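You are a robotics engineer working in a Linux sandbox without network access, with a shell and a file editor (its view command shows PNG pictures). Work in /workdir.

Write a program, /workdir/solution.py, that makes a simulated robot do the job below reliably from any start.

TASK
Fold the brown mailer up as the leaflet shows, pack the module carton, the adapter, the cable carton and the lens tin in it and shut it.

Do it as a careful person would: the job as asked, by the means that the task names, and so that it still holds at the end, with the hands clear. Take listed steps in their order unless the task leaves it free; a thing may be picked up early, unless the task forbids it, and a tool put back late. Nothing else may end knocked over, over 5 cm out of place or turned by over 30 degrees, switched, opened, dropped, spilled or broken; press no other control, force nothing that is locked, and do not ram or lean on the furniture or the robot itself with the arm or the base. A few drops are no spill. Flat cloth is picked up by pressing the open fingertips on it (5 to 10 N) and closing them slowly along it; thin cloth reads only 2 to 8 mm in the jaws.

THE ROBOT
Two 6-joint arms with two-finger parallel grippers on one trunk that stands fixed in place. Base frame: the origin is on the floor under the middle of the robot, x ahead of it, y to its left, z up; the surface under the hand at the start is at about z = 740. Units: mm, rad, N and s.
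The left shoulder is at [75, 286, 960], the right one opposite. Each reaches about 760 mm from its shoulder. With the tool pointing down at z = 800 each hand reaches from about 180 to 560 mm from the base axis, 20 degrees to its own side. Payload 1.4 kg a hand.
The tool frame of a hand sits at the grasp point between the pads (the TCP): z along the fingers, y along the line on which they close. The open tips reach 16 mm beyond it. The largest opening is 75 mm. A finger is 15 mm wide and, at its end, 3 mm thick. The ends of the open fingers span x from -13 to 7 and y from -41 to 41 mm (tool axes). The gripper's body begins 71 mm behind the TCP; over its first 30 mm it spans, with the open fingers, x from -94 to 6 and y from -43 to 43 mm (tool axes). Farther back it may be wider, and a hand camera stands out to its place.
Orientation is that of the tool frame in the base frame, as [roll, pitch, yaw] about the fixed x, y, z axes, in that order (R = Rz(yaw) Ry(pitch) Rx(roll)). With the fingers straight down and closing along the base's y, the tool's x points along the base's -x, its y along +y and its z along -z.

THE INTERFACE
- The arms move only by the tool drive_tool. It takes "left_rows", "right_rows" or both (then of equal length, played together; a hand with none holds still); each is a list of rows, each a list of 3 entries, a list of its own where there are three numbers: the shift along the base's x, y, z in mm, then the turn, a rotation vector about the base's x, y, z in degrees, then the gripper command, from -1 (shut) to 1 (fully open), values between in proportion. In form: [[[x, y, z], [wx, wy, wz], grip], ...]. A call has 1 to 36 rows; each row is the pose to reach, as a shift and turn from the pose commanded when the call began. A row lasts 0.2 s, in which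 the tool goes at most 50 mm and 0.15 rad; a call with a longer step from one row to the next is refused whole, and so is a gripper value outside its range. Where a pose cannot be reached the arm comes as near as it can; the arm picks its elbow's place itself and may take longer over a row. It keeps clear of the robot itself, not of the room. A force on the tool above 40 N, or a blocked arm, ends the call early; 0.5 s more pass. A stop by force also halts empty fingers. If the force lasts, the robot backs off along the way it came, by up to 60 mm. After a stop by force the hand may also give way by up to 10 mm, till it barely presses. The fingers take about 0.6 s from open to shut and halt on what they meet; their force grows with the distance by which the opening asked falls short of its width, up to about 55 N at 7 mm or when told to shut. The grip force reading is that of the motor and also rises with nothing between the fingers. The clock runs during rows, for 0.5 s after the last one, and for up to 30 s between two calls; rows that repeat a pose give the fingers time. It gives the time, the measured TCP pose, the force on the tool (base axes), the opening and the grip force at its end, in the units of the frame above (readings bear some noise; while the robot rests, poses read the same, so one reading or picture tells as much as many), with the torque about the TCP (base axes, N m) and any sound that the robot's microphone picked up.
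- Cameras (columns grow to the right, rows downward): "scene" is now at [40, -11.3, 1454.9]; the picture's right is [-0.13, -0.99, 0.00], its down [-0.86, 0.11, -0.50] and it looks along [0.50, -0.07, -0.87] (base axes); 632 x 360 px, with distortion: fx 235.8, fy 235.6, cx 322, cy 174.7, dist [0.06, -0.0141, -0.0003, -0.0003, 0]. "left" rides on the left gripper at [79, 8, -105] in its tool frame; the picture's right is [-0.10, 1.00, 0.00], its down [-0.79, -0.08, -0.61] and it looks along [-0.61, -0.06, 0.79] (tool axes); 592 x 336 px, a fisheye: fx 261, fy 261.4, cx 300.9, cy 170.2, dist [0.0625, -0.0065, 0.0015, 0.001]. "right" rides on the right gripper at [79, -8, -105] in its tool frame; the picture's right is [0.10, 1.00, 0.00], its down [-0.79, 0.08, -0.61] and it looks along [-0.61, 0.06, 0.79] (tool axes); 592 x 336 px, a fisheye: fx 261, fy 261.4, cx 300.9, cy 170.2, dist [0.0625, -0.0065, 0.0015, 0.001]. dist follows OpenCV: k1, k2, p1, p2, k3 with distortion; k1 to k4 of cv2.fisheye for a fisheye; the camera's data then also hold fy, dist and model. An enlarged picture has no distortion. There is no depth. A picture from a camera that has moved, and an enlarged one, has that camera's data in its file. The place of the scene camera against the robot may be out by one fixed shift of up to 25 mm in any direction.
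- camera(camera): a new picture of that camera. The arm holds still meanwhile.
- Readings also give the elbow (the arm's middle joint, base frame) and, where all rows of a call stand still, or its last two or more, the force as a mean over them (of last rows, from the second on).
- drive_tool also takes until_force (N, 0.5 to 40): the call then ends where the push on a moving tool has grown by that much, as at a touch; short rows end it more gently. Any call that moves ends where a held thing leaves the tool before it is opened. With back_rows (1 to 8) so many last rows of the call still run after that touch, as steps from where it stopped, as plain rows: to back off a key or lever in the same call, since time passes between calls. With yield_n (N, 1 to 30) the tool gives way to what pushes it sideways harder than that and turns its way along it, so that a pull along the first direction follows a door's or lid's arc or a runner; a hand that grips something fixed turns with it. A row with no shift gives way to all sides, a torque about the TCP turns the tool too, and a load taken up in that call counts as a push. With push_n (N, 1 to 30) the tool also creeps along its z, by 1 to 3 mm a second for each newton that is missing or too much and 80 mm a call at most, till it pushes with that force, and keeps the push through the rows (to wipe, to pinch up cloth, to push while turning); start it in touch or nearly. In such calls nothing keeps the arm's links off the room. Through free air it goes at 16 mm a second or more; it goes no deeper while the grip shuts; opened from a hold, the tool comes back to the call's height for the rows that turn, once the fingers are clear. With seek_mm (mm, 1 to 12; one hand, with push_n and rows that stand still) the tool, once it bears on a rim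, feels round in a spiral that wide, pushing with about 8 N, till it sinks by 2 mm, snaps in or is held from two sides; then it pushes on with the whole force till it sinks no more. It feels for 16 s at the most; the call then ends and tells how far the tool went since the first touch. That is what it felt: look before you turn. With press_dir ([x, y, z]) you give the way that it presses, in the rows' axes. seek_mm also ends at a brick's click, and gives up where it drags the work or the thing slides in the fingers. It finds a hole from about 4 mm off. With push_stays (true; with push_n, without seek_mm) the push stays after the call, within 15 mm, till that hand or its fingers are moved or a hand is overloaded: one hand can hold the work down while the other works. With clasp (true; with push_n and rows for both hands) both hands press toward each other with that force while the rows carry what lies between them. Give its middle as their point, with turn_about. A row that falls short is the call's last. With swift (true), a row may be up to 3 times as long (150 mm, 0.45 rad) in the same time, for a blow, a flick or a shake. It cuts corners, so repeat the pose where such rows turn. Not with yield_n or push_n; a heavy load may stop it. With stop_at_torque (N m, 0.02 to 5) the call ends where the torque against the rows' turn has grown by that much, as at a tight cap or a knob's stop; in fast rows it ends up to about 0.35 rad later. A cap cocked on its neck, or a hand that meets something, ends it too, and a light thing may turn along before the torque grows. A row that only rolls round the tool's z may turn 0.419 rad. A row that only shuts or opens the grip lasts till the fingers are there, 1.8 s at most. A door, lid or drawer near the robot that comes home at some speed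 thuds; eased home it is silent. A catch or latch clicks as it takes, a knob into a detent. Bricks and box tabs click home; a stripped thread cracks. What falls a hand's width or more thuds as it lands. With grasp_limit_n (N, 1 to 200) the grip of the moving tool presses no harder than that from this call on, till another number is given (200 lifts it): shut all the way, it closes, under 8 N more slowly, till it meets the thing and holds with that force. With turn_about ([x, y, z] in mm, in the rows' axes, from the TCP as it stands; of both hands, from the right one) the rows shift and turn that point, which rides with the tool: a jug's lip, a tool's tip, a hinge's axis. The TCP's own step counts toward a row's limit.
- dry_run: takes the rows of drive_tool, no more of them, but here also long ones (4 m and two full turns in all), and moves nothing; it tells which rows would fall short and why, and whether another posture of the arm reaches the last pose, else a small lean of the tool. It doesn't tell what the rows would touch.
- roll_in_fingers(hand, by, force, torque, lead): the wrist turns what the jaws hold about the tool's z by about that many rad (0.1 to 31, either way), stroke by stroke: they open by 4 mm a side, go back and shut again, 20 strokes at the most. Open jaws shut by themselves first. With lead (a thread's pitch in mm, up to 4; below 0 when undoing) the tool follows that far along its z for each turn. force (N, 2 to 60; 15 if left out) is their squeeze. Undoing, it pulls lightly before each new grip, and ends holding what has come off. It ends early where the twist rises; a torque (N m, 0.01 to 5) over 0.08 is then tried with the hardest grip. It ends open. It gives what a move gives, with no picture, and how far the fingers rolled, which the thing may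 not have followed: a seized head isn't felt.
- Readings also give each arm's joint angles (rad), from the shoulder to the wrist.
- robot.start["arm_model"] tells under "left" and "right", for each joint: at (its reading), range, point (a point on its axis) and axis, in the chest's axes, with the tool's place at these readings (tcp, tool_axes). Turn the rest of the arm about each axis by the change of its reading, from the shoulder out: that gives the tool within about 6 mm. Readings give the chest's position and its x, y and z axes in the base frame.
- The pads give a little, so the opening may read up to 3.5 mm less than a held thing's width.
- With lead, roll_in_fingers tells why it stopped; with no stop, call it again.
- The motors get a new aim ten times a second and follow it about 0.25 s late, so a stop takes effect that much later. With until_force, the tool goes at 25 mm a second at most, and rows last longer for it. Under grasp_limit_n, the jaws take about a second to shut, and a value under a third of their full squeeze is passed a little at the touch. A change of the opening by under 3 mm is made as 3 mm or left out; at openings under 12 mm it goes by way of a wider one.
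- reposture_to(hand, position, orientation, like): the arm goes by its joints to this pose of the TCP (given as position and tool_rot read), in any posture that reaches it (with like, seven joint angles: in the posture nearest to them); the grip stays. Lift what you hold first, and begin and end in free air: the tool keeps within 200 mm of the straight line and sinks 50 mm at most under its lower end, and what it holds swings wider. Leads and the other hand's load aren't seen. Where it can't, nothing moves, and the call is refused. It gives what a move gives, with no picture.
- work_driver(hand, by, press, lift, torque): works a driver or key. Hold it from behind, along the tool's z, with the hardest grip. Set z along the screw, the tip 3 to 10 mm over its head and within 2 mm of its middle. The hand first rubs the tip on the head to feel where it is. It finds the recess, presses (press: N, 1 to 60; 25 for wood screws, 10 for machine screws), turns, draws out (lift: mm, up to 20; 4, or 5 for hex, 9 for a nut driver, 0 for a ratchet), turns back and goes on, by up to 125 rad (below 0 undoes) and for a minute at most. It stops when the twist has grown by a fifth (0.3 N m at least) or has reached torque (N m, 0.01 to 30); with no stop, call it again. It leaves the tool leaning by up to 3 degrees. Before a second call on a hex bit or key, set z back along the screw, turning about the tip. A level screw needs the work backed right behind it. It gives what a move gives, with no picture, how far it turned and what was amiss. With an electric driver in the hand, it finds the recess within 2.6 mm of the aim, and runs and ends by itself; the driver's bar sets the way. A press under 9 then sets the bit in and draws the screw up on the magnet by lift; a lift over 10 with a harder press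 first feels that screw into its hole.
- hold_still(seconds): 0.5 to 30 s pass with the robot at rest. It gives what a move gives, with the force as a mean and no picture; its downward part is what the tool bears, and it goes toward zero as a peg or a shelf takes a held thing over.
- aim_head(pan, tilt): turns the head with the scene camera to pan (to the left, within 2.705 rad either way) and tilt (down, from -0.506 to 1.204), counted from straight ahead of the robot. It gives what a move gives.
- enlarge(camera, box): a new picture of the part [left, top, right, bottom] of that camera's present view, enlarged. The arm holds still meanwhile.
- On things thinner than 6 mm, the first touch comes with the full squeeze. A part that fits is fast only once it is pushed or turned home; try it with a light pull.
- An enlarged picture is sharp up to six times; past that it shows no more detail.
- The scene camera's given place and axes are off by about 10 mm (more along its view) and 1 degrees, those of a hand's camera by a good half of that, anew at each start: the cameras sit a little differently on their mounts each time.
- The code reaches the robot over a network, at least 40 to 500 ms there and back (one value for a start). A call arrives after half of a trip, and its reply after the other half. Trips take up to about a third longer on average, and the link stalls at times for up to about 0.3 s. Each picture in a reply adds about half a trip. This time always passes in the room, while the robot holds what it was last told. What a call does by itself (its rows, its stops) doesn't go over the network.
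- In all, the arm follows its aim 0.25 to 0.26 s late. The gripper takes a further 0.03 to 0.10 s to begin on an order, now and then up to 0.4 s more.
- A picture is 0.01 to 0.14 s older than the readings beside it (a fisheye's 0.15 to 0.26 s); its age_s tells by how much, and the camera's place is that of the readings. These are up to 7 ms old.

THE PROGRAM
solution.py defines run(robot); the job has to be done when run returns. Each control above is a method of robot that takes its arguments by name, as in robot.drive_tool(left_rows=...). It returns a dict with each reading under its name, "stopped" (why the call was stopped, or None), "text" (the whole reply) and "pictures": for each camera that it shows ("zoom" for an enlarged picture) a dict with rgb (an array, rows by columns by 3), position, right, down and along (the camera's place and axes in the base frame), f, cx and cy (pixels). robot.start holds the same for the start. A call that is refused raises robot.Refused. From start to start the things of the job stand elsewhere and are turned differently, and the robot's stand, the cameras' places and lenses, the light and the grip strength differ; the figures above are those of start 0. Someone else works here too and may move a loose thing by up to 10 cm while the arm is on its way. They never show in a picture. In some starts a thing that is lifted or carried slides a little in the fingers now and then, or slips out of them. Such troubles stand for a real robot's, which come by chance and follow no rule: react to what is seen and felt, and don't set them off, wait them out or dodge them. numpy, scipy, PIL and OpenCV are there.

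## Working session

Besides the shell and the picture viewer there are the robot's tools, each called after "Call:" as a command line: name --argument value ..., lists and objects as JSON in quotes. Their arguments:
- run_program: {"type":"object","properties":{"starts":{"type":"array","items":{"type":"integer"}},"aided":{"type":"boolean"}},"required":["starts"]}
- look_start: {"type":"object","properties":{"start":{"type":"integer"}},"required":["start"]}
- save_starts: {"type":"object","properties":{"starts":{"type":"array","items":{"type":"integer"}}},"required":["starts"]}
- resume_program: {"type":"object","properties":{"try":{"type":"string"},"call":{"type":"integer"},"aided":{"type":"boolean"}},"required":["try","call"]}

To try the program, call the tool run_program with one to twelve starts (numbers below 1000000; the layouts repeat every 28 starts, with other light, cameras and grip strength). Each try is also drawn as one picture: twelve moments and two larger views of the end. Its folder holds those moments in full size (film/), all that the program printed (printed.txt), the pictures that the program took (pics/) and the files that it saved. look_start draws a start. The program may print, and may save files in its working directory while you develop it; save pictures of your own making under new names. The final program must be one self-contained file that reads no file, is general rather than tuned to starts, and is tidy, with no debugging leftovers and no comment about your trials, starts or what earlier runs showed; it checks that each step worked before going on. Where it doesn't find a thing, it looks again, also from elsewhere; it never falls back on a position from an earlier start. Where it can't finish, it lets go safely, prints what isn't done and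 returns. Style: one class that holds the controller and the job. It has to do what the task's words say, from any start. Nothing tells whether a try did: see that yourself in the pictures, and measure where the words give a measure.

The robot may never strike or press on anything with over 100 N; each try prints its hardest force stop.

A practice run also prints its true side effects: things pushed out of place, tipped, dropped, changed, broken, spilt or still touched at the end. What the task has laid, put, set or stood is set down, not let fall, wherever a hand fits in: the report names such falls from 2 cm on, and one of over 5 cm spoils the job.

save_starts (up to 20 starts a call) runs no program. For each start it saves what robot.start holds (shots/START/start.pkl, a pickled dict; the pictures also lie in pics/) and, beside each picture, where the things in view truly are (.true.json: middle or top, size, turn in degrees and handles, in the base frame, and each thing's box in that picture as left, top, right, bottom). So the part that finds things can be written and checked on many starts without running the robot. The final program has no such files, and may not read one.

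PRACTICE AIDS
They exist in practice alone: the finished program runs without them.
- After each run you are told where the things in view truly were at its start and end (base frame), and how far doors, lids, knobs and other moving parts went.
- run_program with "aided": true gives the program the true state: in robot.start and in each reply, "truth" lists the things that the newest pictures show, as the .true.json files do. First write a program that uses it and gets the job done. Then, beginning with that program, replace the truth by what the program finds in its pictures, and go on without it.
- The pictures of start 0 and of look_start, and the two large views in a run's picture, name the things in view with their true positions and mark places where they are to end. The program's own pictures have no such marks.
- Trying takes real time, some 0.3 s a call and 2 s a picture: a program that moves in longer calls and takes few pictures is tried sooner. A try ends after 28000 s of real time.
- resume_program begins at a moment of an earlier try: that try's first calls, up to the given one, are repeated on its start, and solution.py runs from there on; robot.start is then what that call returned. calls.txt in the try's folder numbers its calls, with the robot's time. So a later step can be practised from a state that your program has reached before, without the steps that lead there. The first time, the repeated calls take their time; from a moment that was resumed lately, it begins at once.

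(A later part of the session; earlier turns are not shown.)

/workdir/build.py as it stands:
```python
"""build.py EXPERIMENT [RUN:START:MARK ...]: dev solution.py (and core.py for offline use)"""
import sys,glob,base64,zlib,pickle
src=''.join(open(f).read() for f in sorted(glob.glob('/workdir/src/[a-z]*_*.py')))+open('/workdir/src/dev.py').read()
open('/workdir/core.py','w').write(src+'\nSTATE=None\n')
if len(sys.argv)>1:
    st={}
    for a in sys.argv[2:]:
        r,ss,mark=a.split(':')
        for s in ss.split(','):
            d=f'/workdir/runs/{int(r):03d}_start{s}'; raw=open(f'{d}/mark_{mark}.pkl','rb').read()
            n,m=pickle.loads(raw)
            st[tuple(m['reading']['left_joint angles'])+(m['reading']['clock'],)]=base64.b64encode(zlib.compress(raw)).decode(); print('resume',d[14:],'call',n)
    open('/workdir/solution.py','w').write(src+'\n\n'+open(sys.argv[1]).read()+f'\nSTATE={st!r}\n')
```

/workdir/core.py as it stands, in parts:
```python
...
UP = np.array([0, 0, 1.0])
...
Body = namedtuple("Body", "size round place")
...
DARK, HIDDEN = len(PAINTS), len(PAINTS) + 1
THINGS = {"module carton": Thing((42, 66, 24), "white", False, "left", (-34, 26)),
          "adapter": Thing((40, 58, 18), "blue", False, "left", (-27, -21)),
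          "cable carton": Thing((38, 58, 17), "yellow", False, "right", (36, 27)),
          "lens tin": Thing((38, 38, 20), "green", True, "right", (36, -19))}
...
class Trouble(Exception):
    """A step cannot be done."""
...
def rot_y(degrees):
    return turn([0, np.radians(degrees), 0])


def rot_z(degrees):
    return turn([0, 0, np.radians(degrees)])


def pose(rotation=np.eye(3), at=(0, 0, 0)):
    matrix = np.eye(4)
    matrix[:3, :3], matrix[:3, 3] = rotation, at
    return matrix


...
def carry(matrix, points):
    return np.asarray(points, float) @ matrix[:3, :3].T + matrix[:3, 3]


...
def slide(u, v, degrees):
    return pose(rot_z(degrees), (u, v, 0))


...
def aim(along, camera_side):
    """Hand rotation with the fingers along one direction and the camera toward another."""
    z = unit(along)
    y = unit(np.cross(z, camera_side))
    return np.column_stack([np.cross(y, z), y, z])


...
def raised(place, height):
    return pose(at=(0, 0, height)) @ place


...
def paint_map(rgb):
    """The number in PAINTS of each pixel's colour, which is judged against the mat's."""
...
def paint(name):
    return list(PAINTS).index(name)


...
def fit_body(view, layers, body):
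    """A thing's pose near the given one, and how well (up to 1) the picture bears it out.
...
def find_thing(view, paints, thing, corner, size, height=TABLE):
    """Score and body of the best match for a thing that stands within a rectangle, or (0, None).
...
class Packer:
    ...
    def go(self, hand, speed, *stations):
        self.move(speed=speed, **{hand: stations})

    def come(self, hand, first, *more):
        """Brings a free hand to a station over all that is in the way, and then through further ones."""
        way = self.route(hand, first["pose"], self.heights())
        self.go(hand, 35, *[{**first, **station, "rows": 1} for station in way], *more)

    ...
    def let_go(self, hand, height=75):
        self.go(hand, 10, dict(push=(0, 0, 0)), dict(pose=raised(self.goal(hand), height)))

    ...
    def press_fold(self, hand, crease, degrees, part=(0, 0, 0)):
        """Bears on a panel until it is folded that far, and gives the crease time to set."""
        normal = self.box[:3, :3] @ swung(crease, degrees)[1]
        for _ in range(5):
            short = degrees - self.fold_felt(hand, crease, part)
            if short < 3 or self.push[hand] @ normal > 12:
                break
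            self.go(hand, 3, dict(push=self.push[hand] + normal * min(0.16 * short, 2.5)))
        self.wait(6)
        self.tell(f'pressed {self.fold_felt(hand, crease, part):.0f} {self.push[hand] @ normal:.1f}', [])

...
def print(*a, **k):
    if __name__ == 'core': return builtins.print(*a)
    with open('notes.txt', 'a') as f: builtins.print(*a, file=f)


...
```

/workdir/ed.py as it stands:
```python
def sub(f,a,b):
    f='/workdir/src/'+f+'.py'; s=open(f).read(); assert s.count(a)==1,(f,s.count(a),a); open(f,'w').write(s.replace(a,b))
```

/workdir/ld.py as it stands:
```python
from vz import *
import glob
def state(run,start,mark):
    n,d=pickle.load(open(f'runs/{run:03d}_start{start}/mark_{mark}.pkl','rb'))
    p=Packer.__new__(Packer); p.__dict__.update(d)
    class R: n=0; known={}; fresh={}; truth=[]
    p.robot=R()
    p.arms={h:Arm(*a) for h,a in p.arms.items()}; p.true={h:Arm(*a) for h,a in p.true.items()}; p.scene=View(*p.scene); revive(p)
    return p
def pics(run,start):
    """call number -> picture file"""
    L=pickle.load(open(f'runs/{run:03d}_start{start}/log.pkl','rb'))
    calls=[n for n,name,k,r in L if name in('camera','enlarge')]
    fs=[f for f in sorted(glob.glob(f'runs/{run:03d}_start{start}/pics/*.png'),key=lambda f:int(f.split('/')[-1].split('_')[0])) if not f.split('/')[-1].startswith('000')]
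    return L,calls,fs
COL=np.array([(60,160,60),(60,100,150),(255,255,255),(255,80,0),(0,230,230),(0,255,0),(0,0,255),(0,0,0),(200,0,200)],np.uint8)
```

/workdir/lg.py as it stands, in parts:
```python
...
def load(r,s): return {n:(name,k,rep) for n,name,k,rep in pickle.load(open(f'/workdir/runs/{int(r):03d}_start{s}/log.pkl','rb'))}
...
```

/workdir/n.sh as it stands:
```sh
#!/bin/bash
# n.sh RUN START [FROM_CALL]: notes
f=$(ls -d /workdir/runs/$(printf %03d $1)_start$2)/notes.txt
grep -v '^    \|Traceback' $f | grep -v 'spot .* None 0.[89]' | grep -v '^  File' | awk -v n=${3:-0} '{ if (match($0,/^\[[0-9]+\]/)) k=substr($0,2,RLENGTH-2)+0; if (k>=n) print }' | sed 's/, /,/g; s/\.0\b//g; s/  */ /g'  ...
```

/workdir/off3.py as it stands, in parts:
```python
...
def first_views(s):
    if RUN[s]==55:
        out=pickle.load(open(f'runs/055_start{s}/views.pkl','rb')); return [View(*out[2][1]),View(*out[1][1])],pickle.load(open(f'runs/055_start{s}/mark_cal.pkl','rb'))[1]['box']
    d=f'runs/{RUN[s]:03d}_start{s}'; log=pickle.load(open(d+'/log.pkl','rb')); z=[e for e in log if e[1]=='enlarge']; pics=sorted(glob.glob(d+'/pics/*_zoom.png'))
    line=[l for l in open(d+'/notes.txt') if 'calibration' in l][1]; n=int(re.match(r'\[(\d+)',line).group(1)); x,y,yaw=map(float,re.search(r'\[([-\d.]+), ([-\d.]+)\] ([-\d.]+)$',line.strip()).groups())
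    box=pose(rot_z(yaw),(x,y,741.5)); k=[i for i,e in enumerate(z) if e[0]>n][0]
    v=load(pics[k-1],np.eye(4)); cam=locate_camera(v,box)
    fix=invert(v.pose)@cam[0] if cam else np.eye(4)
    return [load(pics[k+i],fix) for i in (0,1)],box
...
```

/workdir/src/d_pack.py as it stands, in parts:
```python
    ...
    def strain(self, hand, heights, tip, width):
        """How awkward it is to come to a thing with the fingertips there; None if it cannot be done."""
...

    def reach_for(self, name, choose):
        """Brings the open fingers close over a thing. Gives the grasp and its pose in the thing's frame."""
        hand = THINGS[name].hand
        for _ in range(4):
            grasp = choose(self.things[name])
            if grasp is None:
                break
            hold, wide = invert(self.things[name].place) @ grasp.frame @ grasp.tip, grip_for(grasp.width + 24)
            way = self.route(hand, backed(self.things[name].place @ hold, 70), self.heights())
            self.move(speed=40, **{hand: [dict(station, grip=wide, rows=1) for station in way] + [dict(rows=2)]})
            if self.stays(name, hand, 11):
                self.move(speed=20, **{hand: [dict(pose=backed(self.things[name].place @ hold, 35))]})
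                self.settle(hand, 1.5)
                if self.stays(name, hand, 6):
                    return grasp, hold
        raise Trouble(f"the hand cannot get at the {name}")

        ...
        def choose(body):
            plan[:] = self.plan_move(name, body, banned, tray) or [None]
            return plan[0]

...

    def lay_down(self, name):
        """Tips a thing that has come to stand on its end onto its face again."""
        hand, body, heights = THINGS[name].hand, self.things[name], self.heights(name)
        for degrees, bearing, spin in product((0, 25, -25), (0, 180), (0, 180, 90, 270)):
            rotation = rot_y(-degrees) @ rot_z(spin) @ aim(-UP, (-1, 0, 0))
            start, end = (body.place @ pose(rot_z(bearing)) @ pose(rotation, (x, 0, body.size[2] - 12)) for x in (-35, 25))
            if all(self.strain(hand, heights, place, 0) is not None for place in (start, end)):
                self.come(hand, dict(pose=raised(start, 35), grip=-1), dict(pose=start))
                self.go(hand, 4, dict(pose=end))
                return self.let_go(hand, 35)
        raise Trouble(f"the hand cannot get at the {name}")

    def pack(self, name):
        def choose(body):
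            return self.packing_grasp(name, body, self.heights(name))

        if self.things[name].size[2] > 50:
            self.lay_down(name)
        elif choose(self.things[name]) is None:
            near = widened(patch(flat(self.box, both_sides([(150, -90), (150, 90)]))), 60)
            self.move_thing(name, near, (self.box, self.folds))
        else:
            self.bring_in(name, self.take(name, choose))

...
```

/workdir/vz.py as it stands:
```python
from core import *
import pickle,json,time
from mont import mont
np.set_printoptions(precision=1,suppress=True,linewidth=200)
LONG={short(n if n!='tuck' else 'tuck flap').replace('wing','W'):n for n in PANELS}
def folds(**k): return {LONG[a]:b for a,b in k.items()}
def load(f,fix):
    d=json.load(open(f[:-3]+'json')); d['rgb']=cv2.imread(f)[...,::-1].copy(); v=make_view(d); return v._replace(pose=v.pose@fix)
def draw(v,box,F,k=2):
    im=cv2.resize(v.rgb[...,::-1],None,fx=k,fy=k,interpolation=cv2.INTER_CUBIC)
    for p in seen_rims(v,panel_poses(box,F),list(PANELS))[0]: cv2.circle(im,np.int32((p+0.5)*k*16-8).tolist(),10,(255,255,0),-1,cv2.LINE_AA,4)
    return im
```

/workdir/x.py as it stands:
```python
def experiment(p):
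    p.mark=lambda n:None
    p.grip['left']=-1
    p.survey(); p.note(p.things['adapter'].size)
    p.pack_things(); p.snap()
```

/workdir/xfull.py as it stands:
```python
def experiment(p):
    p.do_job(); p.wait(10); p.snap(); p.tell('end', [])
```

Call:
resume_program --try "077_start27" --call 325 --aided true

```text
start 27: the program ran to its end; ended at 814 s after 100 calls; force stops 1, the hardest at 40 N; side effects: none; picture: runs/083_start27/film.png
truly, at the start (base frame, mm): brown mailer middle [410.0, -9.0, 741.0], turned -69.0 degrees; module carton middle [495.0, 318.0, 752.0], turned 120.0 degrees; brown mailer inside top [414.0, -7.0, 743.0], turned -69.0 degrees; adapter middle [598.0, 270.0, 749.0], turned -57.0 degrees; cable carton middle [584.0, -377.0, 748.0], turned 13.0 degrees; lens tin middle [455.0, -285.0, 750.0], turned -86.0 degrees; brown mailer left inner wall middle [341.0, 170.0, 741.0], turned to 0.0 degrees (shut 90.0, open 0.0); brown mailer left wall top middle [353.0, 141.0, 741.0], turned to 0.0 degrees (shut 90.0, open 0.0); brown mailer left outer wall middle [364.0, 110.0, 741.0], turned to -0.0 degrees (shut 90.0, open 0.0); brown mailer left front ear middle [289.0, 73.0, 741.0], turned to -0.0 degrees (shut 90.0, open 0.0); brown mailer left back ear middle [446.0, 134.0, 741.0], turned to 0.0 degrees (shut 90.0, open 0.0); brown mailer front wall middle [331.0, -39.0, 741.0], turned to 0.0 degrees (shut 90.0, open 0.0); brown mailer right front ear middle [375.0, -151.0, 741.0], turned to -0.0 degrees (shut 90.0, open 0.0); brown mailer back wall middle [490.0, 22.0, 741.0], turned to -0.0 degrees (shut 90.0, open 0.0); brown mailer left lid wing middle [530.0, 154.0, 741.0], turned to 0.0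 degrees (shut 90.0, open 0.0); brown mailer right outer wall middle [456.0, -127.0, 741.0], turned to -0.0 degrees (shut 90.0, open 0.0)
truly, at the end (base frame, mm): brown mailer middle [372.0, 5.0, 741.0], turned -93.0 degrees; module carton middle [399.0, 38.0, 755.0], turned -3.0 degrees; brown mailer inside top [376.0, 5.0, 743.0], turned -93.0 degrees; adapter middle [346.0, 37.0, 772.0], turned -94.0 degrees; cable carton middle [584.0, -377.0, 748.0], turned 13.0 degrees; lens tin middle [453.0, -334.0, 750.0], turned -89.0 degrees; power lead middle [405.0, 457.0, 742.0]; power lead middle [405.0, 552.0, 742.0]; power plug middle [519.0, 434.0, 746.0], turned -90.0 degrees; brown mailer left lid wing middle [433.0, 111.0, 855.0], turned to -1.3 degrees (shut 90.0, open 0.0); power plug middle [519.0, 482.0, 746.0], turned -90.0 degrees; brown mailer left wall top middle [377.0, 100.0, 800.0], turned to 82.9 degrees (shut 90.0, open 0.0); brown mailer right lid wing middle [423.0, -106.0, 855.0], turned to -1.4 degrees (shut 90.0, open 0.0); brown mailer left front ear middle [345.0, 102.0, 769.0], turned to 89.5 degrees (shut 90.0, open 0.0); power plug middle [519.0, 529.0, 746.0], turned -90.0 degrees; brown mailer left outer wall middle [377.0, 103.0, 771.0], turned to 89.6 degrees (shut 90.0, open 0.0)
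truly, parts that move: brown mailer left inner wall turns from 90 (shut) to 0 (open) degrees: 0 at the start, -1.9 to 98.8 on the way, 96.4 at the end; brown mailer left wall top turns from 90 (shut) to 0 (open) degrees: 0 at the start, 0 to 114.6 on the way, 82.9 at the end; brown mailer left outer wall turns from 90 (shut) to 0 (open) degrees: -0 at the start, -0 to 90.4 on the way, 89.6 at the end; brown mailer left front ear turns from 90 (shut) to 0 (open) degrees: -0 at the start, -14.6 to 146.3 on the way, 89.5 at the end; brown mailer left back ear turns from 90 (shut) to 0 (open) degrees: 0 at the start, -18.8 to 156 on the way, 89.5 at the end; brown mailer front wall turns from 90 (shut) to 0 (open) degrees: 0 at the start, 0 to 141.8 on the way, 89.4 at the end; brown mailer right front ear turns from 90 (shut) to 0 (open) degrees: -0 at the start, -14.6 to 147.3 on the way, 89.5 at the end; brown mailer back wall turns from 90 (shut) to 0 (open) degrees: -0 at the start, -0 to 144.6 on the way, 89.3 at the end
410 pack_things attempt <run_path>.Trouble: packing the adapter did not succeed in 8 tries
real time 97 cpu 23
```

```bash
cd /workdir && W=130 ./n.sh 83 27 | grep -v 'holds\|inspect' | head -40
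```

```text
[316] [40,58,18]
[324] spot adapter left 0.8 [610.79,301.76] 16
[326] spot adapter left 0.8 [609.53,303.36] 20.33
[332] spot adapter left 0.79 [613.98,303.66] 24
[333] down [-1.71,2.31,-0.2] [[610,293,769]]
[335] move adapter to [520,305] 0.67
[350] packed? adapter [-307.46,141.36,-1.5] 35.97
[352] spot adapter left 0.75 [513.24,305.02] 13.33
[354] spot adapter left 0.8 [510.63,303.83] 5
[359] spot adapter left 0.8 [511.39,304.66] 10
[360] down [1.61,0.82,1] [[514,297,769]]
[376] spot adapter None 0.63 [345.18,49.26] 80
[376] packed? adapter [-36.17,-29.61,1.5] 172.29
packing the adapter: the hand cannot get at the adapter
[381] spot adapter None 0.62 [345.47,44.29] 90.67
[381] packed? adapter [-30.97,-30.61,1.5] -177.06
packing the adapter: the hand cannot get at the adapter
[386] spot adapter None 0.63 [344.52,48.16] 82
[386] packed? adapter [-34.82,-30.47,1.5] 174.24
packing the adapter: the hand cannot get at the adapter
[392] spot adapter None 0.62 [345.53,44.12] 90.67
[392] packed? adapter [-31.14,-29.22,1.5] -177.16
packing the adapter: the hand cannot get at the adapter
[398] spot adapter None 0.61 [347.23,41.71] 104.67
[398] packed? adapter [-28.47,-28.72,1.5] -163.04
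packing the adapter: the hand cannot get at the adapter
[403] spot adapter None 0.64 [345.07,48.29] 82
[403] packed? adapter [-34.97,-29.36,1.5] 174.26
packing the adapter: the hand cannot get at the adapter
[410] spot adapter None 0.62 [344.93,48.6] 80
[410] packed? adapter [-35.28,-29.5,1.5] 172.24
<run_path>.Trouble: packing the adapter did not succeed in 8 tries
```

```bash
cd /workdir && cat > rg2.py <<'P'
from ld import *
import os,sys,re
from multiprocessing import Pool
def one(d):
    run,start=int(d[5:8]),int(d.split('start')[1]); out=[]
    try: L,calls,fs=pics(run,start); p=state(77 if run>77 else run,start,'rolling_the_right_wall')
    except Exception: return []
    fs=fs[len(fs)-len(calls):]
    for l in open(d+'/notes.txt'):
        m=re.match(r'\[(\d+)\] +spot (.*) (None|left|right) ([\d.]+) \[(.*), (.*)\]',l)
        if not m or int(m[1]) not in calls: continue
        n,name,hand=int(m[1]),m[2],m[3]; th=THINGS[name]; mid=np.array([float(m[5]),float(m[6]),740])
        if abs(mid[1])<120: continue
        v=load(fs[calls.index(n)],p.head_fix if hand=='None' else np.eye(4)); pm=paint_map(v.rgb)
        s,b=find_thing(v,pm,th,mid[:2]-45,(90,90))
        if b is None: continue
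        own = np.float32(pm == paint(th.paint)); grey = np.isin(pm, (paint("white"), DARK, HIDDEN)); ground = np.isin(pm, (paint("mat"), paint("card"), HIDDEN))
        layers=np.float32(np.dstack([np.maximum(own, 0.9 * grey), own, ground])); w,l,t=th.size
        top=carry(b.place,UP*b.size[2]/2); eye=v.pose[:3,3]
        sc=[]
        for k,z in enumerate((th.size,(t,l,w),(t,w,l))):
            c=eye+(top-eye)*(740+z[2]/2-eye[2])/(top[2]-eye[2])
            sc.append(fit_body(v,layers,Body(np.array(z),th.round and k==0,pose(at=(*c[:2],740))))[0])
        tr=[x for nn,_,_,r in L if nn<=n for x in r.get('truth',[]) if x['name']==name]
        out.append((name,hand!='None',bool(tr) and tr[-1]['centre'][2]>760,*sc))
    return out
ds=sorted(glob.glob('runs/077_start2*'))+glob.glob('runs/08[0-3]_start*')
with Pool(4) as P: R=sum(P.map(one,ds),[])
for key in sorted({r[:3] for r in R}):
    a=np.array([r[3:] for r in R if r[:3]==key]); q=lambda x:np.round(np.percentile(x,[0,50,100]),2).tolist()
    print(key,len(a),'flat',q(a[:,0]),'side/flat',q(a[:,1]/a[:,0]),'end/flat',q(a[:,2]/a[:,0]))
P
python3 rg2.py
```

```text
('adapter', False, False) 33 flat [0.87, 0.88, 0.92] side/flat [0.61, 0.71, 0.97] end/flat [0.57, 0.7, 0.98]
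('adapter', False, True) 11 flat [0.8, 0.89, 0.89] side/flat [0.61, 0.61, 0.74] end/flat [1.01, 1.01, 1.08]
('adapter', True, False) 17 flat [0.74, 0.88, 0.93] side/flat [0.59, 0.84, 0.88] end/flat [0.45, 0.61, 0.9]
('adapter', True, True) 13 flat [0.51, 0.65, 0.7] side/flat [0.81, 0.91, 1.69] end/flat [1.17, 1.26, 1.68]
('cable carton', False, False) 46 flat [0.92, 0.93, 0.94] side/flat [0.6, 0.65, 0.98] end/flat [0.58, 0.64, 0.93]
('cable carton', True, False) 9 flat [0.75, 0.84, 0.91] side/flat [0.55, 0.64, 0.7] end/flat [0.63, 0.81, 0.96]
('lens tin', False, False) 47 flat [0.89, 0.92, 0.93] side/flat [0.55, 0.6, 0.63] end/flat [0.55, 0.6, 0.63]
('lens tin', True, False) 9 flat [0.66, 0.79, 0.89] side/flat [0.42, 0.53, 0.7] end/flat [0.42, 0.53, 0.7]
('module carton', False, False) 28 flat [0.94, 0.96, 0.97] side/flat [0.59, 0.67, 0.95] end/flat [0.5, 0.62, 0.82]
('module carton', True, False) 17 flat [0.74, 0.88, 0.95] side/flat [0.56, 0.6, 0.74] end/flat [0.7, 0.82, 0.92]
```

```bash
cd /workdir && python3 - <<'P'
from ed import sub
s=open('src/d_pack.py').read()
a=s.index('    def lay_down(self'); b=s.index('    def pack(self')
s=s[:a]+s[b:]
s=s.replace('''    def reach_for(self''','''    def lay_down(self, name):
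        """Tips a thing that has come to stand on its end onto its face again."""
        hand, body, heights = THINGS[name].hand, self.things[name], self.heights(name)
        for degrees, bearing, spin in product((0, 25, -25), (0, 180), (0, 180, 90, 270)):
            frame, rotation = body.place @ slide(0, 0, bearing), rot_y(-degrees) @ rot_z(spin) @ aim(-UP, (-1, 0, 0))
            start, end = (frame @ pose(rotation, (x, 0, body.size[2] - 12)) for x in (-35, 25))
            if all(self.strain(hand, heights, place, 0) is not None for place in (start, end)):
                self.come(hand, dict(pose=raised(start, 35), grip=-1), dict(pose=start))
                self.go(hand, 4, dict(pose=end))
                self.things[name] = Body(np.array(THINGS[name].size), False, frame @ slide(40, 0, 90))
                return self.let_go(hand, 35)
        raise Trouble(f"the hand cannot get at the {name}")

    def reach_for(self''')
open('src/d_pack.py','w').write(s)
sub('d_pack','''        if self.things[name].size[2] > 50:
            self.lay_down(name)
        elif choose(self.things[name]) is None:
''','''        if choose(self.things[name]) is None:
''')
sub('d_pack','''        for _ in range(4):
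            grasp = choose(self.things[name])
''','''        for _ in range(5):
            if self.things[name].size[2] > 50:
                self.lay_down(name)
            grasp = choose(self.things[name])
''')
P
python3 build.py x.py 77:27:packing_the_module_carton
```

```text
resume 077_start27 call 310
```

Call:
resume_program --try "077_start27" --call 325 --aided true

```text
start 27: the program ran to its end; ended at 860 s after 108 calls; force stops 0; side effects: none; picture: runs/084_start27/film.png
truly, at the start (base frame, mm): brown mailer middle [410.0, -9.0, 741.0], turned -69.0 degrees; module carton middle [495.0, 318.0, 752.0], turned 120.0 degrees; brown mailer inside top [414.0, -7.0, 743.0], turned -69.0 degrees; adapter middle [598.0, 270.0, 749.0], turned -57.0 degrees; cable carton middle [584.0, -377.0, 748.0], turned 13.0 degrees; lens tin middle [455.0, -285.0, 750.0], turned -86.0 degrees; brown mailer left inner wall middle [341.0, 170.0, 741.0], turned to 0.0 degrees (shut 90.0, open 0.0); brown mailer left wall top middle [353.0, 141.0, 741.0], turned to 0.0 degrees (shut 90.0, open 0.0); brown mailer left outer wall middle [364.0, 110.0, 741.0], turned to -0.0 degrees (shut 90.0, open 0.0); brown mailer left front ear middle [289.0, 73.0, 741.0], turned to -0.0 degrees (shut 90.0, open 0.0); brown mailer left back ear middle [446.0, 134.0, 741.0], turned to 0.0 degrees (shut 90.0, open 0.0); brown mailer front wall middle [331.0, -39.0, 741.0], turned to 0.0 degrees (shut 90.0, open 0.0); brown mailer right front ear middle [375.0, -151.0, 741.0], turned to -0.0 degrees (shut 90.0, open 0.0); brown mailer back wall middle [490.0, 22.0, 741.0], turned to -0.0 degrees (shut 90.0, open 0.0); brown mailer left lid wing middle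 [530.0, 154.0, 741.0], turned to 0.0 degrees (shut 90.0, open 0.0); brown mailer right outer wall middle [456.0, -127.0, 741.0], turned to -0.0 degrees (shut 90.0, open 0.0)
truly, at the end (base frame, mm): brown mailer middle [374.0, 3.0, 741.0], turned -91.0 degrees; module carton middle [400.0, 35.0, 755.0], turned -1.0 degrees; brown mailer inside top [378.0, 2.0, 743.0], turned -91.0 degrees; adapter middle [347.0, 33.0, 752.0], turned -2.0 degrees; cable carton middle [397.0, -34.0, 751.0], turned 179.0 degrees; lens tin middle [349.0, -36.0, 753.0], turned -78.0 degrees; power lead middle [405.0, 457.0, 742.0]; power lead middle [405.0, 552.0, 742.0]; power plug middle [519.0, 434.0, 746.0], turned -90.0 degrees; brown mailer left lid wing middle [432.0, 109.0, 855.0], turned to -1.3 degrees (shut 90.0, open 0.0); power plug middle [519.0, 482.0, 746.0], turned -90.0 degrees; brown mailer left wall top middle [376.0, 98.0, 800.0], turned to 82.9 degrees (shut 90.0, open 0.0); brown mailer right lid wing middle [427.0, -107.0, 855.0], turned to -1.3 degrees (shut 90.0, open 0.0); power plug middle [519.0, 529.0, 746.0], turned -90.0 degrees; brown mailer right wall top middle [372.0, -93.0, 800.0], turned to 83.7 degrees (shut 90.0, open 0.0); brown mailer left outer wall middle [376.0, 101.0, 771.0], turned to 89.5 degrees (shut 90.0, open 0.0)
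truly, parts that move: brown mailer left inner wall turns from 90 (shut) to 0 (open) degrees: 0 at the start, 0 to 96.4 on the way, 96.3 at the end; brown mailer left wall top turns from 90 (shut) to 0 (open) degrees: 0 at the start, 0 to 82.9 on the way, 82.9 at the end; brown mailer left outer wall turns from 90 (shut) to 0 (open) degrees: -0 at the start, -0 to 89.6 on the way, 89.5 at the end; brown mailer left front ear turns from 90 (shut) to 0 (open) degrees: -0 at the start, -0 to 89.5 on the way, 89.5 at the end; brown mailer left back ear turns from 90 (shut) to 0 (open) degrees: 0 at the start, 0 to 0 on the way, 0 at the end; brown mailer front wall turns from 90 (shut) to 0 (open) degrees: 0 at the start, 0 to 89.4 on the way, 89.4 at the end; brown mailer right front ear turns from 90 (shut) to 0 (open) degrees: -0 at the start, -0 to 89.5 on the way, 89.5 at the end; brown mailer back wall turns from 90 (shut) to 0 (open) degrees: -0 at the start, -0 to 89.3 on the way, 89.3 at the end
real time 115 cpu 15
```

```bash
cd /workdir && W=130 ./n.sh 84 27 | grep -v 'holds\|inspect' | head -30
```

```text
[316] [40,58,18]
[324] spot adapter left 0.8 [609.77,301.85] 19.33
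[329] spot adapter left 0.85 [644.06,323.48] 121
[331] spot adapter left 0.89 [643.82,325.45] -56
[334] spot adapter left 0.9 [645.04,323.65] -58
[335] down [1.74,-0.88,1.66] [[643,313,749]]
[337] move adapter to [520,320] 2.52
[354] packed? adapter [-313.3,130.41,-1.5] -172.14
[356] spot adapter left 0.89 [515.12,319.01] 91.67
[360] spot adapter left 0.89 [514.65,318.7] 93
[361] down [-0.66,0.58,-0.83] [[516,313,749]]
[374] packed? adapter [-29.92,-28.89,1.5] -90.69
[376] spot cable carton right 0.94 [590,-370] 14
[380] spot cable carton right 0.95 [589.25,-368.96] -167
[381] down [-1,-0.16,-1.45] [[584,-377,748]]
[398] packed? cable carton [35.64,23.6,1.5] -90.09
[400] spot lens tin right 0.88 [454.24,-325.18] -36
[404] spot lens tin right 0.89 [455.96,-324.44] -24
[405] down [0.85,-0.79,0.74] [[453,-334,750]]
[417] packed? lens tin [39.13,-25.4,1.5] 90.89
```

```bash
cd /workdir && python3 build.py xfull.py
```

```text
(no output)
```

Call:
run_program --starts '[28,29,32,33,35,41,49,52,36,40,31,39]' --aided true

```text
start 28: the program ran to its end; ended at 1477 s after 645 calls; force stops 1, the hardest at 40 N; side effects: none; picture: runs/085_start28/film.png
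truly, at the start (base frame, mm): brown mailer middle [531.0, -45.0, 741.0], turned 105.0 degrees; module carton middle [432.0, 346.0, 752.0], turned -134.0 degrees; brown mailer inside top [527.0, -46.0, 743.0], turned 105.0 degrees; adapter middle [611.0, 278.0, 749.0], turned -99.0 degrees; cable carton middle [369.0, -280.0, 748.0], turned -149.0 degrees; lens tin middle [402.0, -369.0, 750.0], turned 123.0 degrees; brown mailer left lid wing middle [393.0, -192.0, 741.0], turned to 0.0 degrees (shut 90.0, open 0.0); brown mailer lid middle [367.0, -87.0, 741.0], turned to -0.0 degrees (shut 90.0, open 0.0); brown mailer tuck flap middle [289.0, -107.0, 741.0], turned to -0.0 degrees (shut 90.0, open 0.0); brown mailer left back ear middle [479.0, -182.0, 741.0], turned to 0.0 degrees (shut 90.0, open 0.0); brown mailer right inner wall middle [483.0, 141.0, 741.0], turned to 0.0 degrees (shut 90.0, open 0.0); brown mailer back wall middle [448.0, -66.0, 741.0], turned to -0.0 degrees (shut 90.0, open 0.0); brown mailer right back ear middle [419.0, 50.0, 741.0], turned to 0.0 degrees (shut 90.0, open 0.0); brown mailer right wall top middle [491.0, 110.0, 741.0], turned to 0.0 degrees (shut 90.0, open 0.0); brown mailer right lid wing middle [339.0, 18.0, 741.0], turned to 0.0 degrees (shut 90.0, open 0.0); brown mailer right outer wall middle [499.0, 79.0, 741.0], turned to -0.0 degrees (shut 90.0, open 0.0)
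truly, at the end (base frame, mm): adapter middle [344.0, 21.0, 752.0], turned -178.0 degrees; power lead middle [405.0, 507.0, 742.0]; power lead middle [405.0, 602.0, 742.0]; power plug middle [519.0, 483.0, 746.0], turned -90.0 degrees; brown mailer right wall top middle [376.0, -102.0, 800.0], turned to 82.0 degrees (shut 90.0, open 0.0); power plug middle [519.0, 532.0, 746.0], turned -90.0 degrees; brown mailer right outer wall middle [376.0, -106.0, 771.0], turned to 89.6 degrees (shut 90.0, open 0.0); brown mailer left wall top middle [370.0, 88.0, 799.0], turned to 90.8 degrees (shut 90.0, open 0.0); brown mailer right inner wall middle [376.0, -99.0, 772.0], turned to 97.2 degrees (shut 90.0, open 0.0); brown mailer right lid wing middle [376.0, -91.0, 776.0], turned to 99.9 degrees (shut 90.0, open 0.0); brown mailer left outer wall middle [370.0, 91.0, 771.0], turned to 89.5 degrees (shut 90.0, open 0.0); brown mailer left inner wall middle [370.0, 84.0, 771.0], turned to 88.8 degrees (shut 90.0, open 0.0); power plug middle [519.0, 578.0, 746.0], turned -90.0 degrees; brown mailer left lid wing middle [371.0, 76.0, 776.0], turned to 99.7 degrees (shut 90.0, open 0.0); power plug middle [519.0, 627.0, 746.0], turned -90.0 degrees; brown mailer front wall middle [316.0, -9.0, 770.0], turned to 89.3 degrees (shut 90.0, open 0.0)
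truly, parts that move: brown mailer left lid wing turns from 90 (shut) to 0 (open) degrees: 0 at the start, -0.1 to 172 on the way, 99.7 at the end; brown mailer lid turns from 90 (shut) to 0 (open) degrees: -0 at the start, -8.8 to 91.5 on the way, 91.4 at the end; brown mailer tuck flap turns from 90 (shut) to 0 (open) degrees: -0 at the start, -0.1 to 116.3 on the way, 88.1 at the end; brown mailer left back ear turns from 90 (shut) to 0 (open) degrees: 0 at the start, -28 to 153.1 on the way, 89.5 at the end; brown mailer right inner wall turns from 90 (shut) to 0 (open) degrees: 0 at the start, -0.2 to 109.7 on the way, 97.2 at the end; brown mailer back wall turns from 90 (shut) to 0 (open) degrees: -0 at the start, -0.1 to 148.3 on the way, 91 at the end; brown mailer right back ear turns from 90 (shut) to 0 (open) degrees: 0 at the start, -28 to 157.7 on the way, 89.5 at the end; brown mailer right wall top turns from 90 (shut) to 0 (open) degrees: 0 at the start, 0 to 98.4 on the way, 82 at the end
real time 1204 cpu 130

start 29: the program ran to its end; ended at 1413 s after 671 calls; force stops 1, the hardest at 40 N; side effects: none; picture: runs/085_start29/film.png
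truly, at the start (base frame, mm): brown mailer middle [480.0, -51.0, 741.0], turned 58.0 degrees; module carton middle [521.0, 236.0, 752.0], turned -141.0 degrees; brown mailer inside top [476.0, -49.0, 743.0], turned 58.0 degrees; adapter middle [720.0, 74.0, 749.0], turned 66.0 degrees; cable carton middle [653.0, -279.0, 748.0], turned 140.0 degrees; lens tin middle [410.0, -397.0, 750.0], turned -25.0 degrees; brown mailer tuck flap middle [268.0, 82.0, 741.0], turned to -0.0 degrees (shut 90.0, open 0.0); brown mailer left inner wall middle [378.0, -213.0, 741.0], turned to 0.0 degrees (shut 90.0, open 0.0); brown mailer lid middle [336.0, 39.0, 741.0], turned to -0.0 degrees (shut 90.0, open 0.0); brown mailer left wall top middle [395.0, -186.0, 741.0], turned to 0.0 degrees (shut 90.0, open 0.0); brown mailer right lid wing middle [393.0, 131.0, 741.0], turned to 0.0 degrees (shut 90.0, open 0.0); brown mailer left outer wall middle [412.0, -159.0, 741.0], turned to -0.0 degrees (shut 90.0, open 0.0); brown mailer left back ear middle [345.0, -108.0, 741.0], turned to 0.0 degrees (shut 90.0, open 0.0); brown mailer back wall middle [407.0, -6.0, 741.0], turned to -0.0 degrees (shut 90.0, open 0.0); brown mailer left front ear middle [487.0, -197.0, 741.0], turned to -0.0 degrees (shut 90.0, open 0.0); brown mailer right back ear middle [472.0, 95.0, 741.0], turned to 0.0 degrees (shut 90.0, open 0.0)
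truly, at the end (base frame, mm): brown mailer middle [427.0, 0.0, 741.0], turned -91.0 degrees; adapter middle [396.0, 32.0, 752.0], turned -3.0 degrees; power lead middle [455.0, 407.0, 742.0]; power lead middle [455.0, 502.0, 742.0]; brown mailer right wall top middle [425.0, -96.0, 800.0], turned to 81.6 degrees (shut 90.0, open 0.0); power plug middle [569.0, 383.0, 746.0], turned -90.0 degrees; power plug middle [569.0, 432.0, 746.0], turned -90.0 degrees; brown mailer left wall top middle [428.0, 95.0, 799.0], turned to 90.6 degrees (shut 90.0, open 0.0); power plug middle [569.0, 478.0, 746.0], turned -90.0 degrees; brown mailer right outer wall middle [425.0, -99.0, 771.0], turned to 89.6 degrees (shut 90.0, open 0.0); brown mailer right inner wall middle [425.0, -92.0, 772.0], turned to 97.7 degrees (shut 90.0, open 0.0); brown mailer left outer wall middle [428.0, 98.0, 771.0], turned to 89.6 degrees (shut 90.0, open 0.0); brown mailer right lid wing middle [426.0, -84.0, 776.0], turned to 99.4 degrees (shut 90.0, open 0.0); power plug middle [569.0, 527.0, 746.0], turned -90.0 degrees; brown mailer left inner wall middle [428.0, 91.0, 771.0], turned to 89.7 degrees (shut 90.0, open 0.0); brown mailer left lid wing middle [428.0, 85.0, 776.0], turned to 95.0 degrees (shut 90.0, open 0.0)
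truly, parts that move: brown mailer tuck flap turns from 90 (shut) to 0 (open) degrees: -0 at the start, -0.1 to 116.3 on the way, 88.1 at the end; brown mailer left inner wall turns from 90 (shut) to 0 (open) degrees: 0 at the start, -1.8 to 109.5 on the way, 89.7 at the end; brown mailer lid turns from 90 (shut) to 0 (open) degrees: -0 at the start, -8.9 to 91.5 on the way, 91.4 at the end; brown mailer left wall top turns from 90 (shut) to 0 (open) degrees: 0 at the start, 0 to 113.8 on the way, 90.6 at the end; brown mailer right lid wing turns from 90 (shut) to 0 (open) degrees: 0 at the start, -0.7 to 172 on the way, 99.4 at the end; brown mailer left outer wall turns from 90 (shut) to 0 (open) degrees: -0 at the start, -0 to 90.5 on the way, 89.6 at the end; brown mailer left back ear turns from 90 (shut) to 0 (open) degrees: 0 at the start, -26.2 to 154.6 on the way, 89.5 at the end; brown mailer back wall turns from 90 (shut) to 0 (open) degrees: -0 at the start, -0 to 147.3 on the way, 90.9 at the end
real time 1193 cpu 133

start 32: the program ran to its end; ended at 1049 s after 502 calls; force stops 0; side effects: none; picture: runs/085_start32/film.png
truly, at the start (base frame, mm): brown mailer middle [469.0, -13.0, 741.0], turned -95.0 degrees; module carton middle [560.0, 412.0, 752.0], turned -91.0 degrees; brown mailer inside top [473.0, -14.0, 743.0], turned -95.0 degrees; adapter middle [460.0, 298.0, 749.0], turned -128.0 degrees; cable carton middle [516.0, -383.0, 748.0], turned 75.0 degrees; lens tin middle [606.0, -279.0, 750.0], turned -121.0 degrees; brown mailer right front ear middle [374.0, -125.0, 741.0], turned to -0.0 degrees (shut 90.0, open 0.0); brown mailer left front ear middle [395.0, 113.0, 741.0], turned to -0.0 degrees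 (shut 90.0, open 0.0); brown mailer right wall top middle [454.0, -173.0, 741.0], turned to 0.0 degrees (shut 90.0, open 0.0); brown mailer right outer wall middle [457.0, -140.0, 741.0], turned to -0.0 degrees (shut 90.0, open 0.0); brown mailer right inner wall middle [451.0, -204.0, 741.0], turned to 0.0 degrees (shut 90.0, open 0.0); brown mailer front wall middle [384.0, -6.0, 741.0], turned to 0.0 degrees (shut 90.0, open 0.0); brown mailer left outer wall middle [480.0, 114.0, 741.0], turned to -0.0 degrees (shut 90.0, open 0.0); brown mailer left wall top middle [483.0, 146.0, 741.0], turned to 0.0 degrees (shut 90.0, open 0.0); brown mailer left inner wall middle [486.0, 177.0, 741.0], turned to 0.0 degrees (shut 90.0, open 0.0); brown mailer right back ear middle [542.0, -140.0, 741.0], turned to 0.0 degrees (shut 90.0, open 0.0)
truly, at the end (base frame, mm): brown mailer middle [429.0, -3.0, 741.0], turned -88.0 degrees; adapter middle [399.0, 28.0, 752.0], turned 1.0 degrees; cable carton middle [458.0, -44.0, 751.0], turned -176.0 degrees; lens tin middle [408.0, -41.0, 753.0], turned -123.0 degrees; power lead middle [455.0, 507.0, 742.0]; power lead middle [455.0, 602.0, 742.0]; brown mailer right wall top middle [433.0, -98.0, 800.0], turned to 86.2 degrees (shut 90.0, open 0.0); brown mailer left wall top middle [425.0, 92.0, 799.0], turned to 93.9 degrees (shut 90.0, open 0.0); power plug middle [569.0, 483.0, 746.0], turned -90.0 degrees; brown mailer right outer wall middle [433.0, -101.0, 771.0], turned to 89.5 degrees (shut 90.0, open 0.0); brown mailer left outer wall middle [425.0, 96.0, 771.0], turned to 89.6 degrees (shut 90.0, open 0.0); brown mailer right inner wall middle [432.0, -94.0, 771.0], turned to 93.0 degrees (shut 90.0, open 0.0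); brown mailer left inner wall middle [425.0, 89.0, 771.0], turned to 86.4 degrees (shut 90.0, open 0.0); brown mailer right lid wing middle [433.0, -86.0, 776.0], turned to 99.4 degrees (shut 90.0, open 0.0); power plug middle [569.0, 532.0, 746.0], turned -90.0 degrees; brown mailer left lid wing middle [426.0, 82.0, 776.0], turned to 95.8 degrees (shut 90.0, open 0.0)
truly, parts that move: brown mailer right front ear turns from 90 (shut) to 0 (open) degrees: -0 at the start, -17.2 to 148.2 on the way, 89.5 at the end; brown mailer left front ear turns from 90 (shut) to 0 (open) degrees: -0 at the start, -17.2 to 149 on the way, 89.5 at the end; brown mailer right wall top turns from 90 (shut) to 0 (open) degrees: 0 at the start, 0 to 114.2 on the way, 86.2 at the end; brown mailer right outer wall turns from 90 (shut) to 0 (open) degrees: -0 at the start, -0 to 90.4 on the way, 89.5 at the end; brown mailer right inner wall turns from 90 (shut) to 0 (open) degrees: 0 at the start, -1.5 to 108.8 on the way, 93 at the end; brown mailer front wall turns from 90 (shut) to 0 (open) degrees: 0 at the start, -0.1 to 142.5 on the way, 89.5 at the end; brown mailer left outer wall turns from 90 (shut) to 0 (open) degrees: -0 at the start, -0 to 90.5 on the way, 89.6 at the end; brown mailer left wall top turns from 90 (shut) to 0 (open) degrees: 0 at the start, 0 to 114.6 on the way, 93.9 at the end
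real time 971 cpu 91

start 33: the program ran to its end; ended at 1093 s after 528 calls; force stops 0; side effects: none; picture: runs/085_start33/film.png
truly, at the start (base frame, mm): brown mailer middle [468.0, 42.0, 741.0], turned 162.0 degrees; module carton middle [527.0, 389.0, 752.0], turned -85.0 degrees; brown mailer inside top [467.0, 38.0, 743.0], turned 162.0 degrees; adapter middle [626.0, 238.0, 749.0], turned 63.0 degrees; cable carton middle [334.0, -318.0, 748.0], turned -13.0 degrees; lens tin middle [512.0, -351.0, 750.0], turned 46.0 degrees; brown mailer right inner wall middle [285.0, 100.0, 741.0], turned to -0.0 degrees (shut 90.0, open 0.0); brown mailer right wall top middle [315.0, 90.0, 741.0], turned to -0.0 degrees (shut 90.0, open 0.0); brown mailer right front ear middle [379.0, 158.0, 741.0], turned to -0.0 degrees (shut 90.0, open 0.0); brown mailer right lid wing middle [313.0, -88.0, 741.0], turned to 0.0 degrees (shut 90.0, open 0.0); brown mailer right outer wall middle [346.0, 80.0, 741.0], turned to -0.0 degrees (shut 90.0, open 0.0); brown mailer right back ear middle [328.0, -2.0, 741.0], turned to 0.0 degrees (shut 90.0, open 0.0); brown mailer lid middle [417.0, -120.0, 741.0], turned to -0.0 degrees (shut 90.0, open 0.0); brown mailer tuck flap middle [393.0, -196.0, 741.0], turned to -0.0 degrees (shut 90.0, open 0.0); brown mailer front wall middle [494.0, 123.0, 741.0], turned to 0.0 degrees (shut 90.0, open 0.0); brown mailer back wall middle [442.0, -40.0, 741.0], turned to -0.0 degrees (shut 90.0, open 0.0)
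truly, at the end (base frame, mm): adapter middle [393.0, 36.0, 752.0], turned 180.0 degrees; power lead middle [405.0, 507.0, 742.0]; power lead middle [405.0, 602.0, 742.0]; power plug middle [519.0, 484.0, 746.0], turned -90.0 degrees; power plug middle [519.0, 532.0, 746.0], turned -90.0 degrees; brown mailer left wall top middle [420.0, 99.0, 800.0], turned to 88.9 degrees (shut 90.0, open 0.0); brown mailer right wall top middle [423.0, -92.0, 800.0], turned to 86.9 degrees (shut 90.0, open 0.0); power plug middle [519.0, 579.0, 746.0], turned -90.0 degrees; brown mailer left outer wall middle [420.0, 102.0, 771.0], turned to 89.5 degrees (shut 90.0, open 0.0); brown mailer right outer wall middle [423.0, -95.0, 771.0], turned to 89.5 degrees (shut 90.0, open 0.0); brown mailer left inner wall middle [420.0, 95.0, 771.0], turned to 90.4 degrees (shut 90.0, open 0.0); brown mailer right inner wall middle [423.0, -88.0, 771.0], turned to 92.4 degrees (shut 90.0, open 0.0); brown mailer left lid wing middle [421.0, 88.0, 776.0], turned to 95.9 degrees (shut 90.0, open 0.0); brown mailer right lid wing middle [424.0, -80.0, 776.0], turned to 99.3 degrees (shut 90.0, open 0.0); power plug middle [519.0, 627.0, 746.0], turned -90.0 degrees; power plug middle [519.0, 675.0, 746.0], turned -90.0 degrees
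truly, parts that move: brown mailer right inner wall turns from 90 (shut) to 0 (open) degrees: -0 at the start, -0.1 to 109.4 on the way, 92.4 at the end; brown mailer right wall top turns from 90 (shut) to 0 (open) degrees: -0 at the start, -0 to 113.2 on the way, 86.9 at the end; brown mailer right front ear turns from 90 (shut) to 0 (open) degrees: -0 at the start, -13.5 to 148.1 on the way, 89.5 at the end; brown mailer right lid wing turns from 90 (shut) to 0 (open) degrees: 0 at the start, -1.2 to 172 on the way, 99.3 at the end; brown mailer right outer wall turns from 90 (shut) to 0 (open) degrees: -0 at the start, -0 to 90.4 on the way, 89.5 at the end; brown mailer right back ear turns from 90 (shut) to 0 (open) degrees: 0 at the start, -5.6 to 155.8 on the way, 89.5 at the end; brown mailer lid turns from 90 (shut) to 0 (open) degrees: -0 at the start, -8.5 to 91.5 on the way, 91.5 at the end; brown mailer tuck flap turns from 90 (shut) to 0 (open) degrees: -0 at the start, -0.1 to 116.2 on the way, 88 at the end
real time 973 cpu 95

start 35: the program ran to its end; ended at 1275 s after 568 calls; force stops 0; side effects: none; picture: runs/085_start35/film.png
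truly, at the start (base frame, mm): brown mailer middle [457.0, -149.0, 741.0], turned -82.0 degrees; module carton middle [434.0, 144.0, 752.0], turned 95.0 degrees; brown mailer inside top [461.0, -148.0, 743.0], turned -82.0 degrees; adapter middle [546.0, 165.0, 749.0], turned -14.0 degrees; cable carton middle [726.0, -362.0, 748.0], turned -165.0 degrees; lens tin middle [604.0, -345.0, 750.0], turned -71.0 degrees; brown mailer right front ear middle [390.0, -279.0, 741.0], turned to -0.0 degrees (shut 90.0, open 0.0); brown mailer right outer wall middle [474.0, -275.0, 741.0], turned to -0.0 degrees (shut 90.0, open 0.0); brown mailer right wall top middle [479.0, -307.0, 741.0], turned to 0.0 degrees (shut 90.0, open 0.0); brown mailer front wall middle [372.0, -161.0, 741.0], turned to 0.0 degrees (shut 90.0, open 0.0); brown mailer right inner wall middle [483.0, -338.0, 741.0], turned to 0.0 degrees (shut 90.0, open 0.0); brown mailer right back ear middle [557.0, -256.0, 741.0], turned to 0.0 degrees (shut 90.0, open 0.0); power lead middle [455.0, 452.0, 742.0]; power lead middle [455.0, 357.0, 742.0]; brown mailer back wall middle [542.0, -137.0, 741.0], turned to -0.0 degrees (shut 90.0, open 0.0); brown mailer left front ear middle [357.0, -42.0, 741.0], turned to -0.0 degrees (shut 90.0, open 0.0)
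truly, at the end (base frame, mm): adapter middle [388.0, 27.0, 752.0], turned 179.0 degrees; lens tin middle [394.0, -42.0, 753.0], turned -66.0 degrees; power lead middle [455.0, 357.0, 742.0]; power lead middle [455.0, 452.0, 742.0]; brown mailer left wall top middle [416.0, 91.0, 800.0], turned to 88.4 degrees (shut 90.0, open 0.0); power plug middle [569.0, 382.0, 746.0], turned -90.0 degrees; power plug middle [569.0, 428.0, 746.0], turned -90.0 degrees; brown mailer right wall top middle [417.0, -100.0, 800.0], turned to 81.1 degrees (shut 90.0, open 0.0); power plug middle [569.0, 333.0, 746.0], turned -90.0 degrees; power plug middle [569.0, 477.0, 746.0], turned -90.0 degrees; brown mailer left outer wall middle [416.0, 94.0, 771.0], turned to 89.5 degrees (shut 90.0, open 0.0); brown mailer right outer wall middle [417.0, -103.0, 771.0], turned to 89.6 degrees (shut 90.0, open 0.0); brown mailer left inner wall middle [416.0, 87.0, 771.0], turned to 90.9 degrees (shut 90.0, open 0.0); brown mailer right inner wall middle [417.0, -96.0, 772.0], turned to 98.1 degrees (shut 90.0, open 0.0); brown mailer left lid wing middle [417.0, 79.0, 776.0], turned to 99.6 degrees (shut 90.0, open 0.0); power plug middle [569.0, 525.0, 746.0], turned -90.0 degrees
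truly, parts that move: brown mailer right front ear turns from 90 (shut) to 0 (open) degrees: -0 at the start, -16.3 to 150.2 on the way, 89.5 at the end; brown mailer right outer wall turns from 90 (shut) to 0 (open) degrees: -0 at the start, -0 to 90.4 on the way, 89.6 at the end; brown mailer right wall top turns from 90 (shut) to 0 (open) degrees: 0 at the start, 0 to 113.2 on the way, 81.1 at the end; brown mailer front wall turns from 90 (shut) to 0 (open) degrees: 0 at the start, -0.1 to 142.2 on the way, 89.5 at the end; brown mailer right inner wall turns from 90 (shut) to 0 (open) degrees: 0 at the start, -1.5 to 109.5 on the way, 98.1 at the end; brown mailer right back ear turns from 90 (shut) to 0 (open) degrees: 0 at the start, -26.1 to 156.6 on the way, 89.5 at the end; brown mailer back wall turns from 90 (shut) to 0 (open) degrees: -0 at the start, -0 to 147.2 on the way, 90.9 at the end; brown mailer left front ear turns from 90 (shut) to 0 (open) degrees: -0 at the start, -16.3 to 149.9 on the way, 89.5 at the end
real time 1083 cpu 94

start 41: the program ran to its end; ended at 1527 s after 710 calls; force stops 1, the hardest at 40 N; side effects: none; picture: runs/085_start41/film.png
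truly, at the start (base frame, mm): brown mailer middle [503.0, 30.0, 741.0], turned 37.0 degrees; module carton middle [586.0, 377.0, 752.0], turned -170.0 degrees; brown mailer inside top [501.0, 33.0, 743.0], turned 37.0 degrees; adapter middle [720.0, 333.0, 749.0], turned 64.0 degrees; cable carton middle [665.0, -188.0, 748.0], turned 9.0 degrees; lens tin middle [520.0, -236.0, 750.0], turned -85.0 degrees; brown mailer lid middle [400.0, 165.0, 741.0], turned to -0.0 degrees (shut 90.0, open 0.0); brown mailer tuck flap middle [351.0, 229.0, 741.0], turned to -0.0 degrees (shut 90.0, open 0.0); brown mailer left lid wing middle [314.0, 100.0, 741.0], turned to 0.0 degrees (shut 90.0, open 0.0); brown mailer back wall middle [451.0, 98.0, 741.0], turned to -0.0 degrees (shut 90.0, open 0.0); brown mailer right lid wing middle [486.0, 231.0, 741.0], turned to 0.0 degrees (shut 90.0, open 0.0); brown mailer left back ear middle [357.0, 24.0, 741.0], turned to 0.0 degrees (shut 90.0, open 0.0); brown mailer left inner wall middle [351.0, -86.0, 741.0], turned to 0.0 degrees (shut 90.0, open 0.0); brown mailer left wall top middle [376.0, -67.0, 741.0], turned to 0.0 degrees (shut 90.0, open 0.0); brown mailer right back ear middle [547.0, 170.0, 741.0], turned to 0.0 degrees (shut 90.0, open 0.0); brown mailer left outer wall middle [402.0, -47.0, 741.0], turned to -0.0 degrees (shut 90.0, open 0.0)
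truly, at the end (base frame, mm): adapter middle [388.0, 37.0, 752.0], turned -180.0 degrees; cable carton middle [442.0, -30.0, 751.0], turned -177.0 degrees; power lead middle [455.0, 557.0, 742.0]; brown mailer left wall top middle [412.0, 104.0, 800.0], turned to 89.9 degrees (shut 90.0, open 0.0); brown mailer right wall top middle [418.0, -86.0, 800.0], turned to 84.4 degrees (shut 90.0, open 0.0); power lead middle [455.0, 652.0, 742.0]; brown mailer left outer wall middle [412.0, 107.0, 771.0], turned to 89.6 degrees (shut 90.0, open 0.0); brown mailer left inner wall middle [412.0, 101.0, 771.0], turned to 90.5 degrees (shut 90.0, open 0.0); brown mailer right outer wall middle [419.0, -90.0, 771.0], turned to 89.5 degrees (shut 90.0, open 0.0); brown mailer left lid wing middle [413.0, 92.0, 776.0], turned to 99.5 degrees (shut 90.0, open 0.0); brown mailer right inner wall middle [418.0, -83.0, 772.0], turned to 94.9 degrees (shut 90.0, open 0.0); brown mailer right lid wing middle [419.0, -75.0, 776.0], turned to 99.7 degrees (shut 90.0, open 0.0); power plug middle [569.0, 533.0, 746.0], turned -90.0 degrees; power plug middle [569.0, 582.0, 746.0], turned -90.0 degrees; power plug middle [569.0, 628.0, 746.0], turned -90.0 degrees
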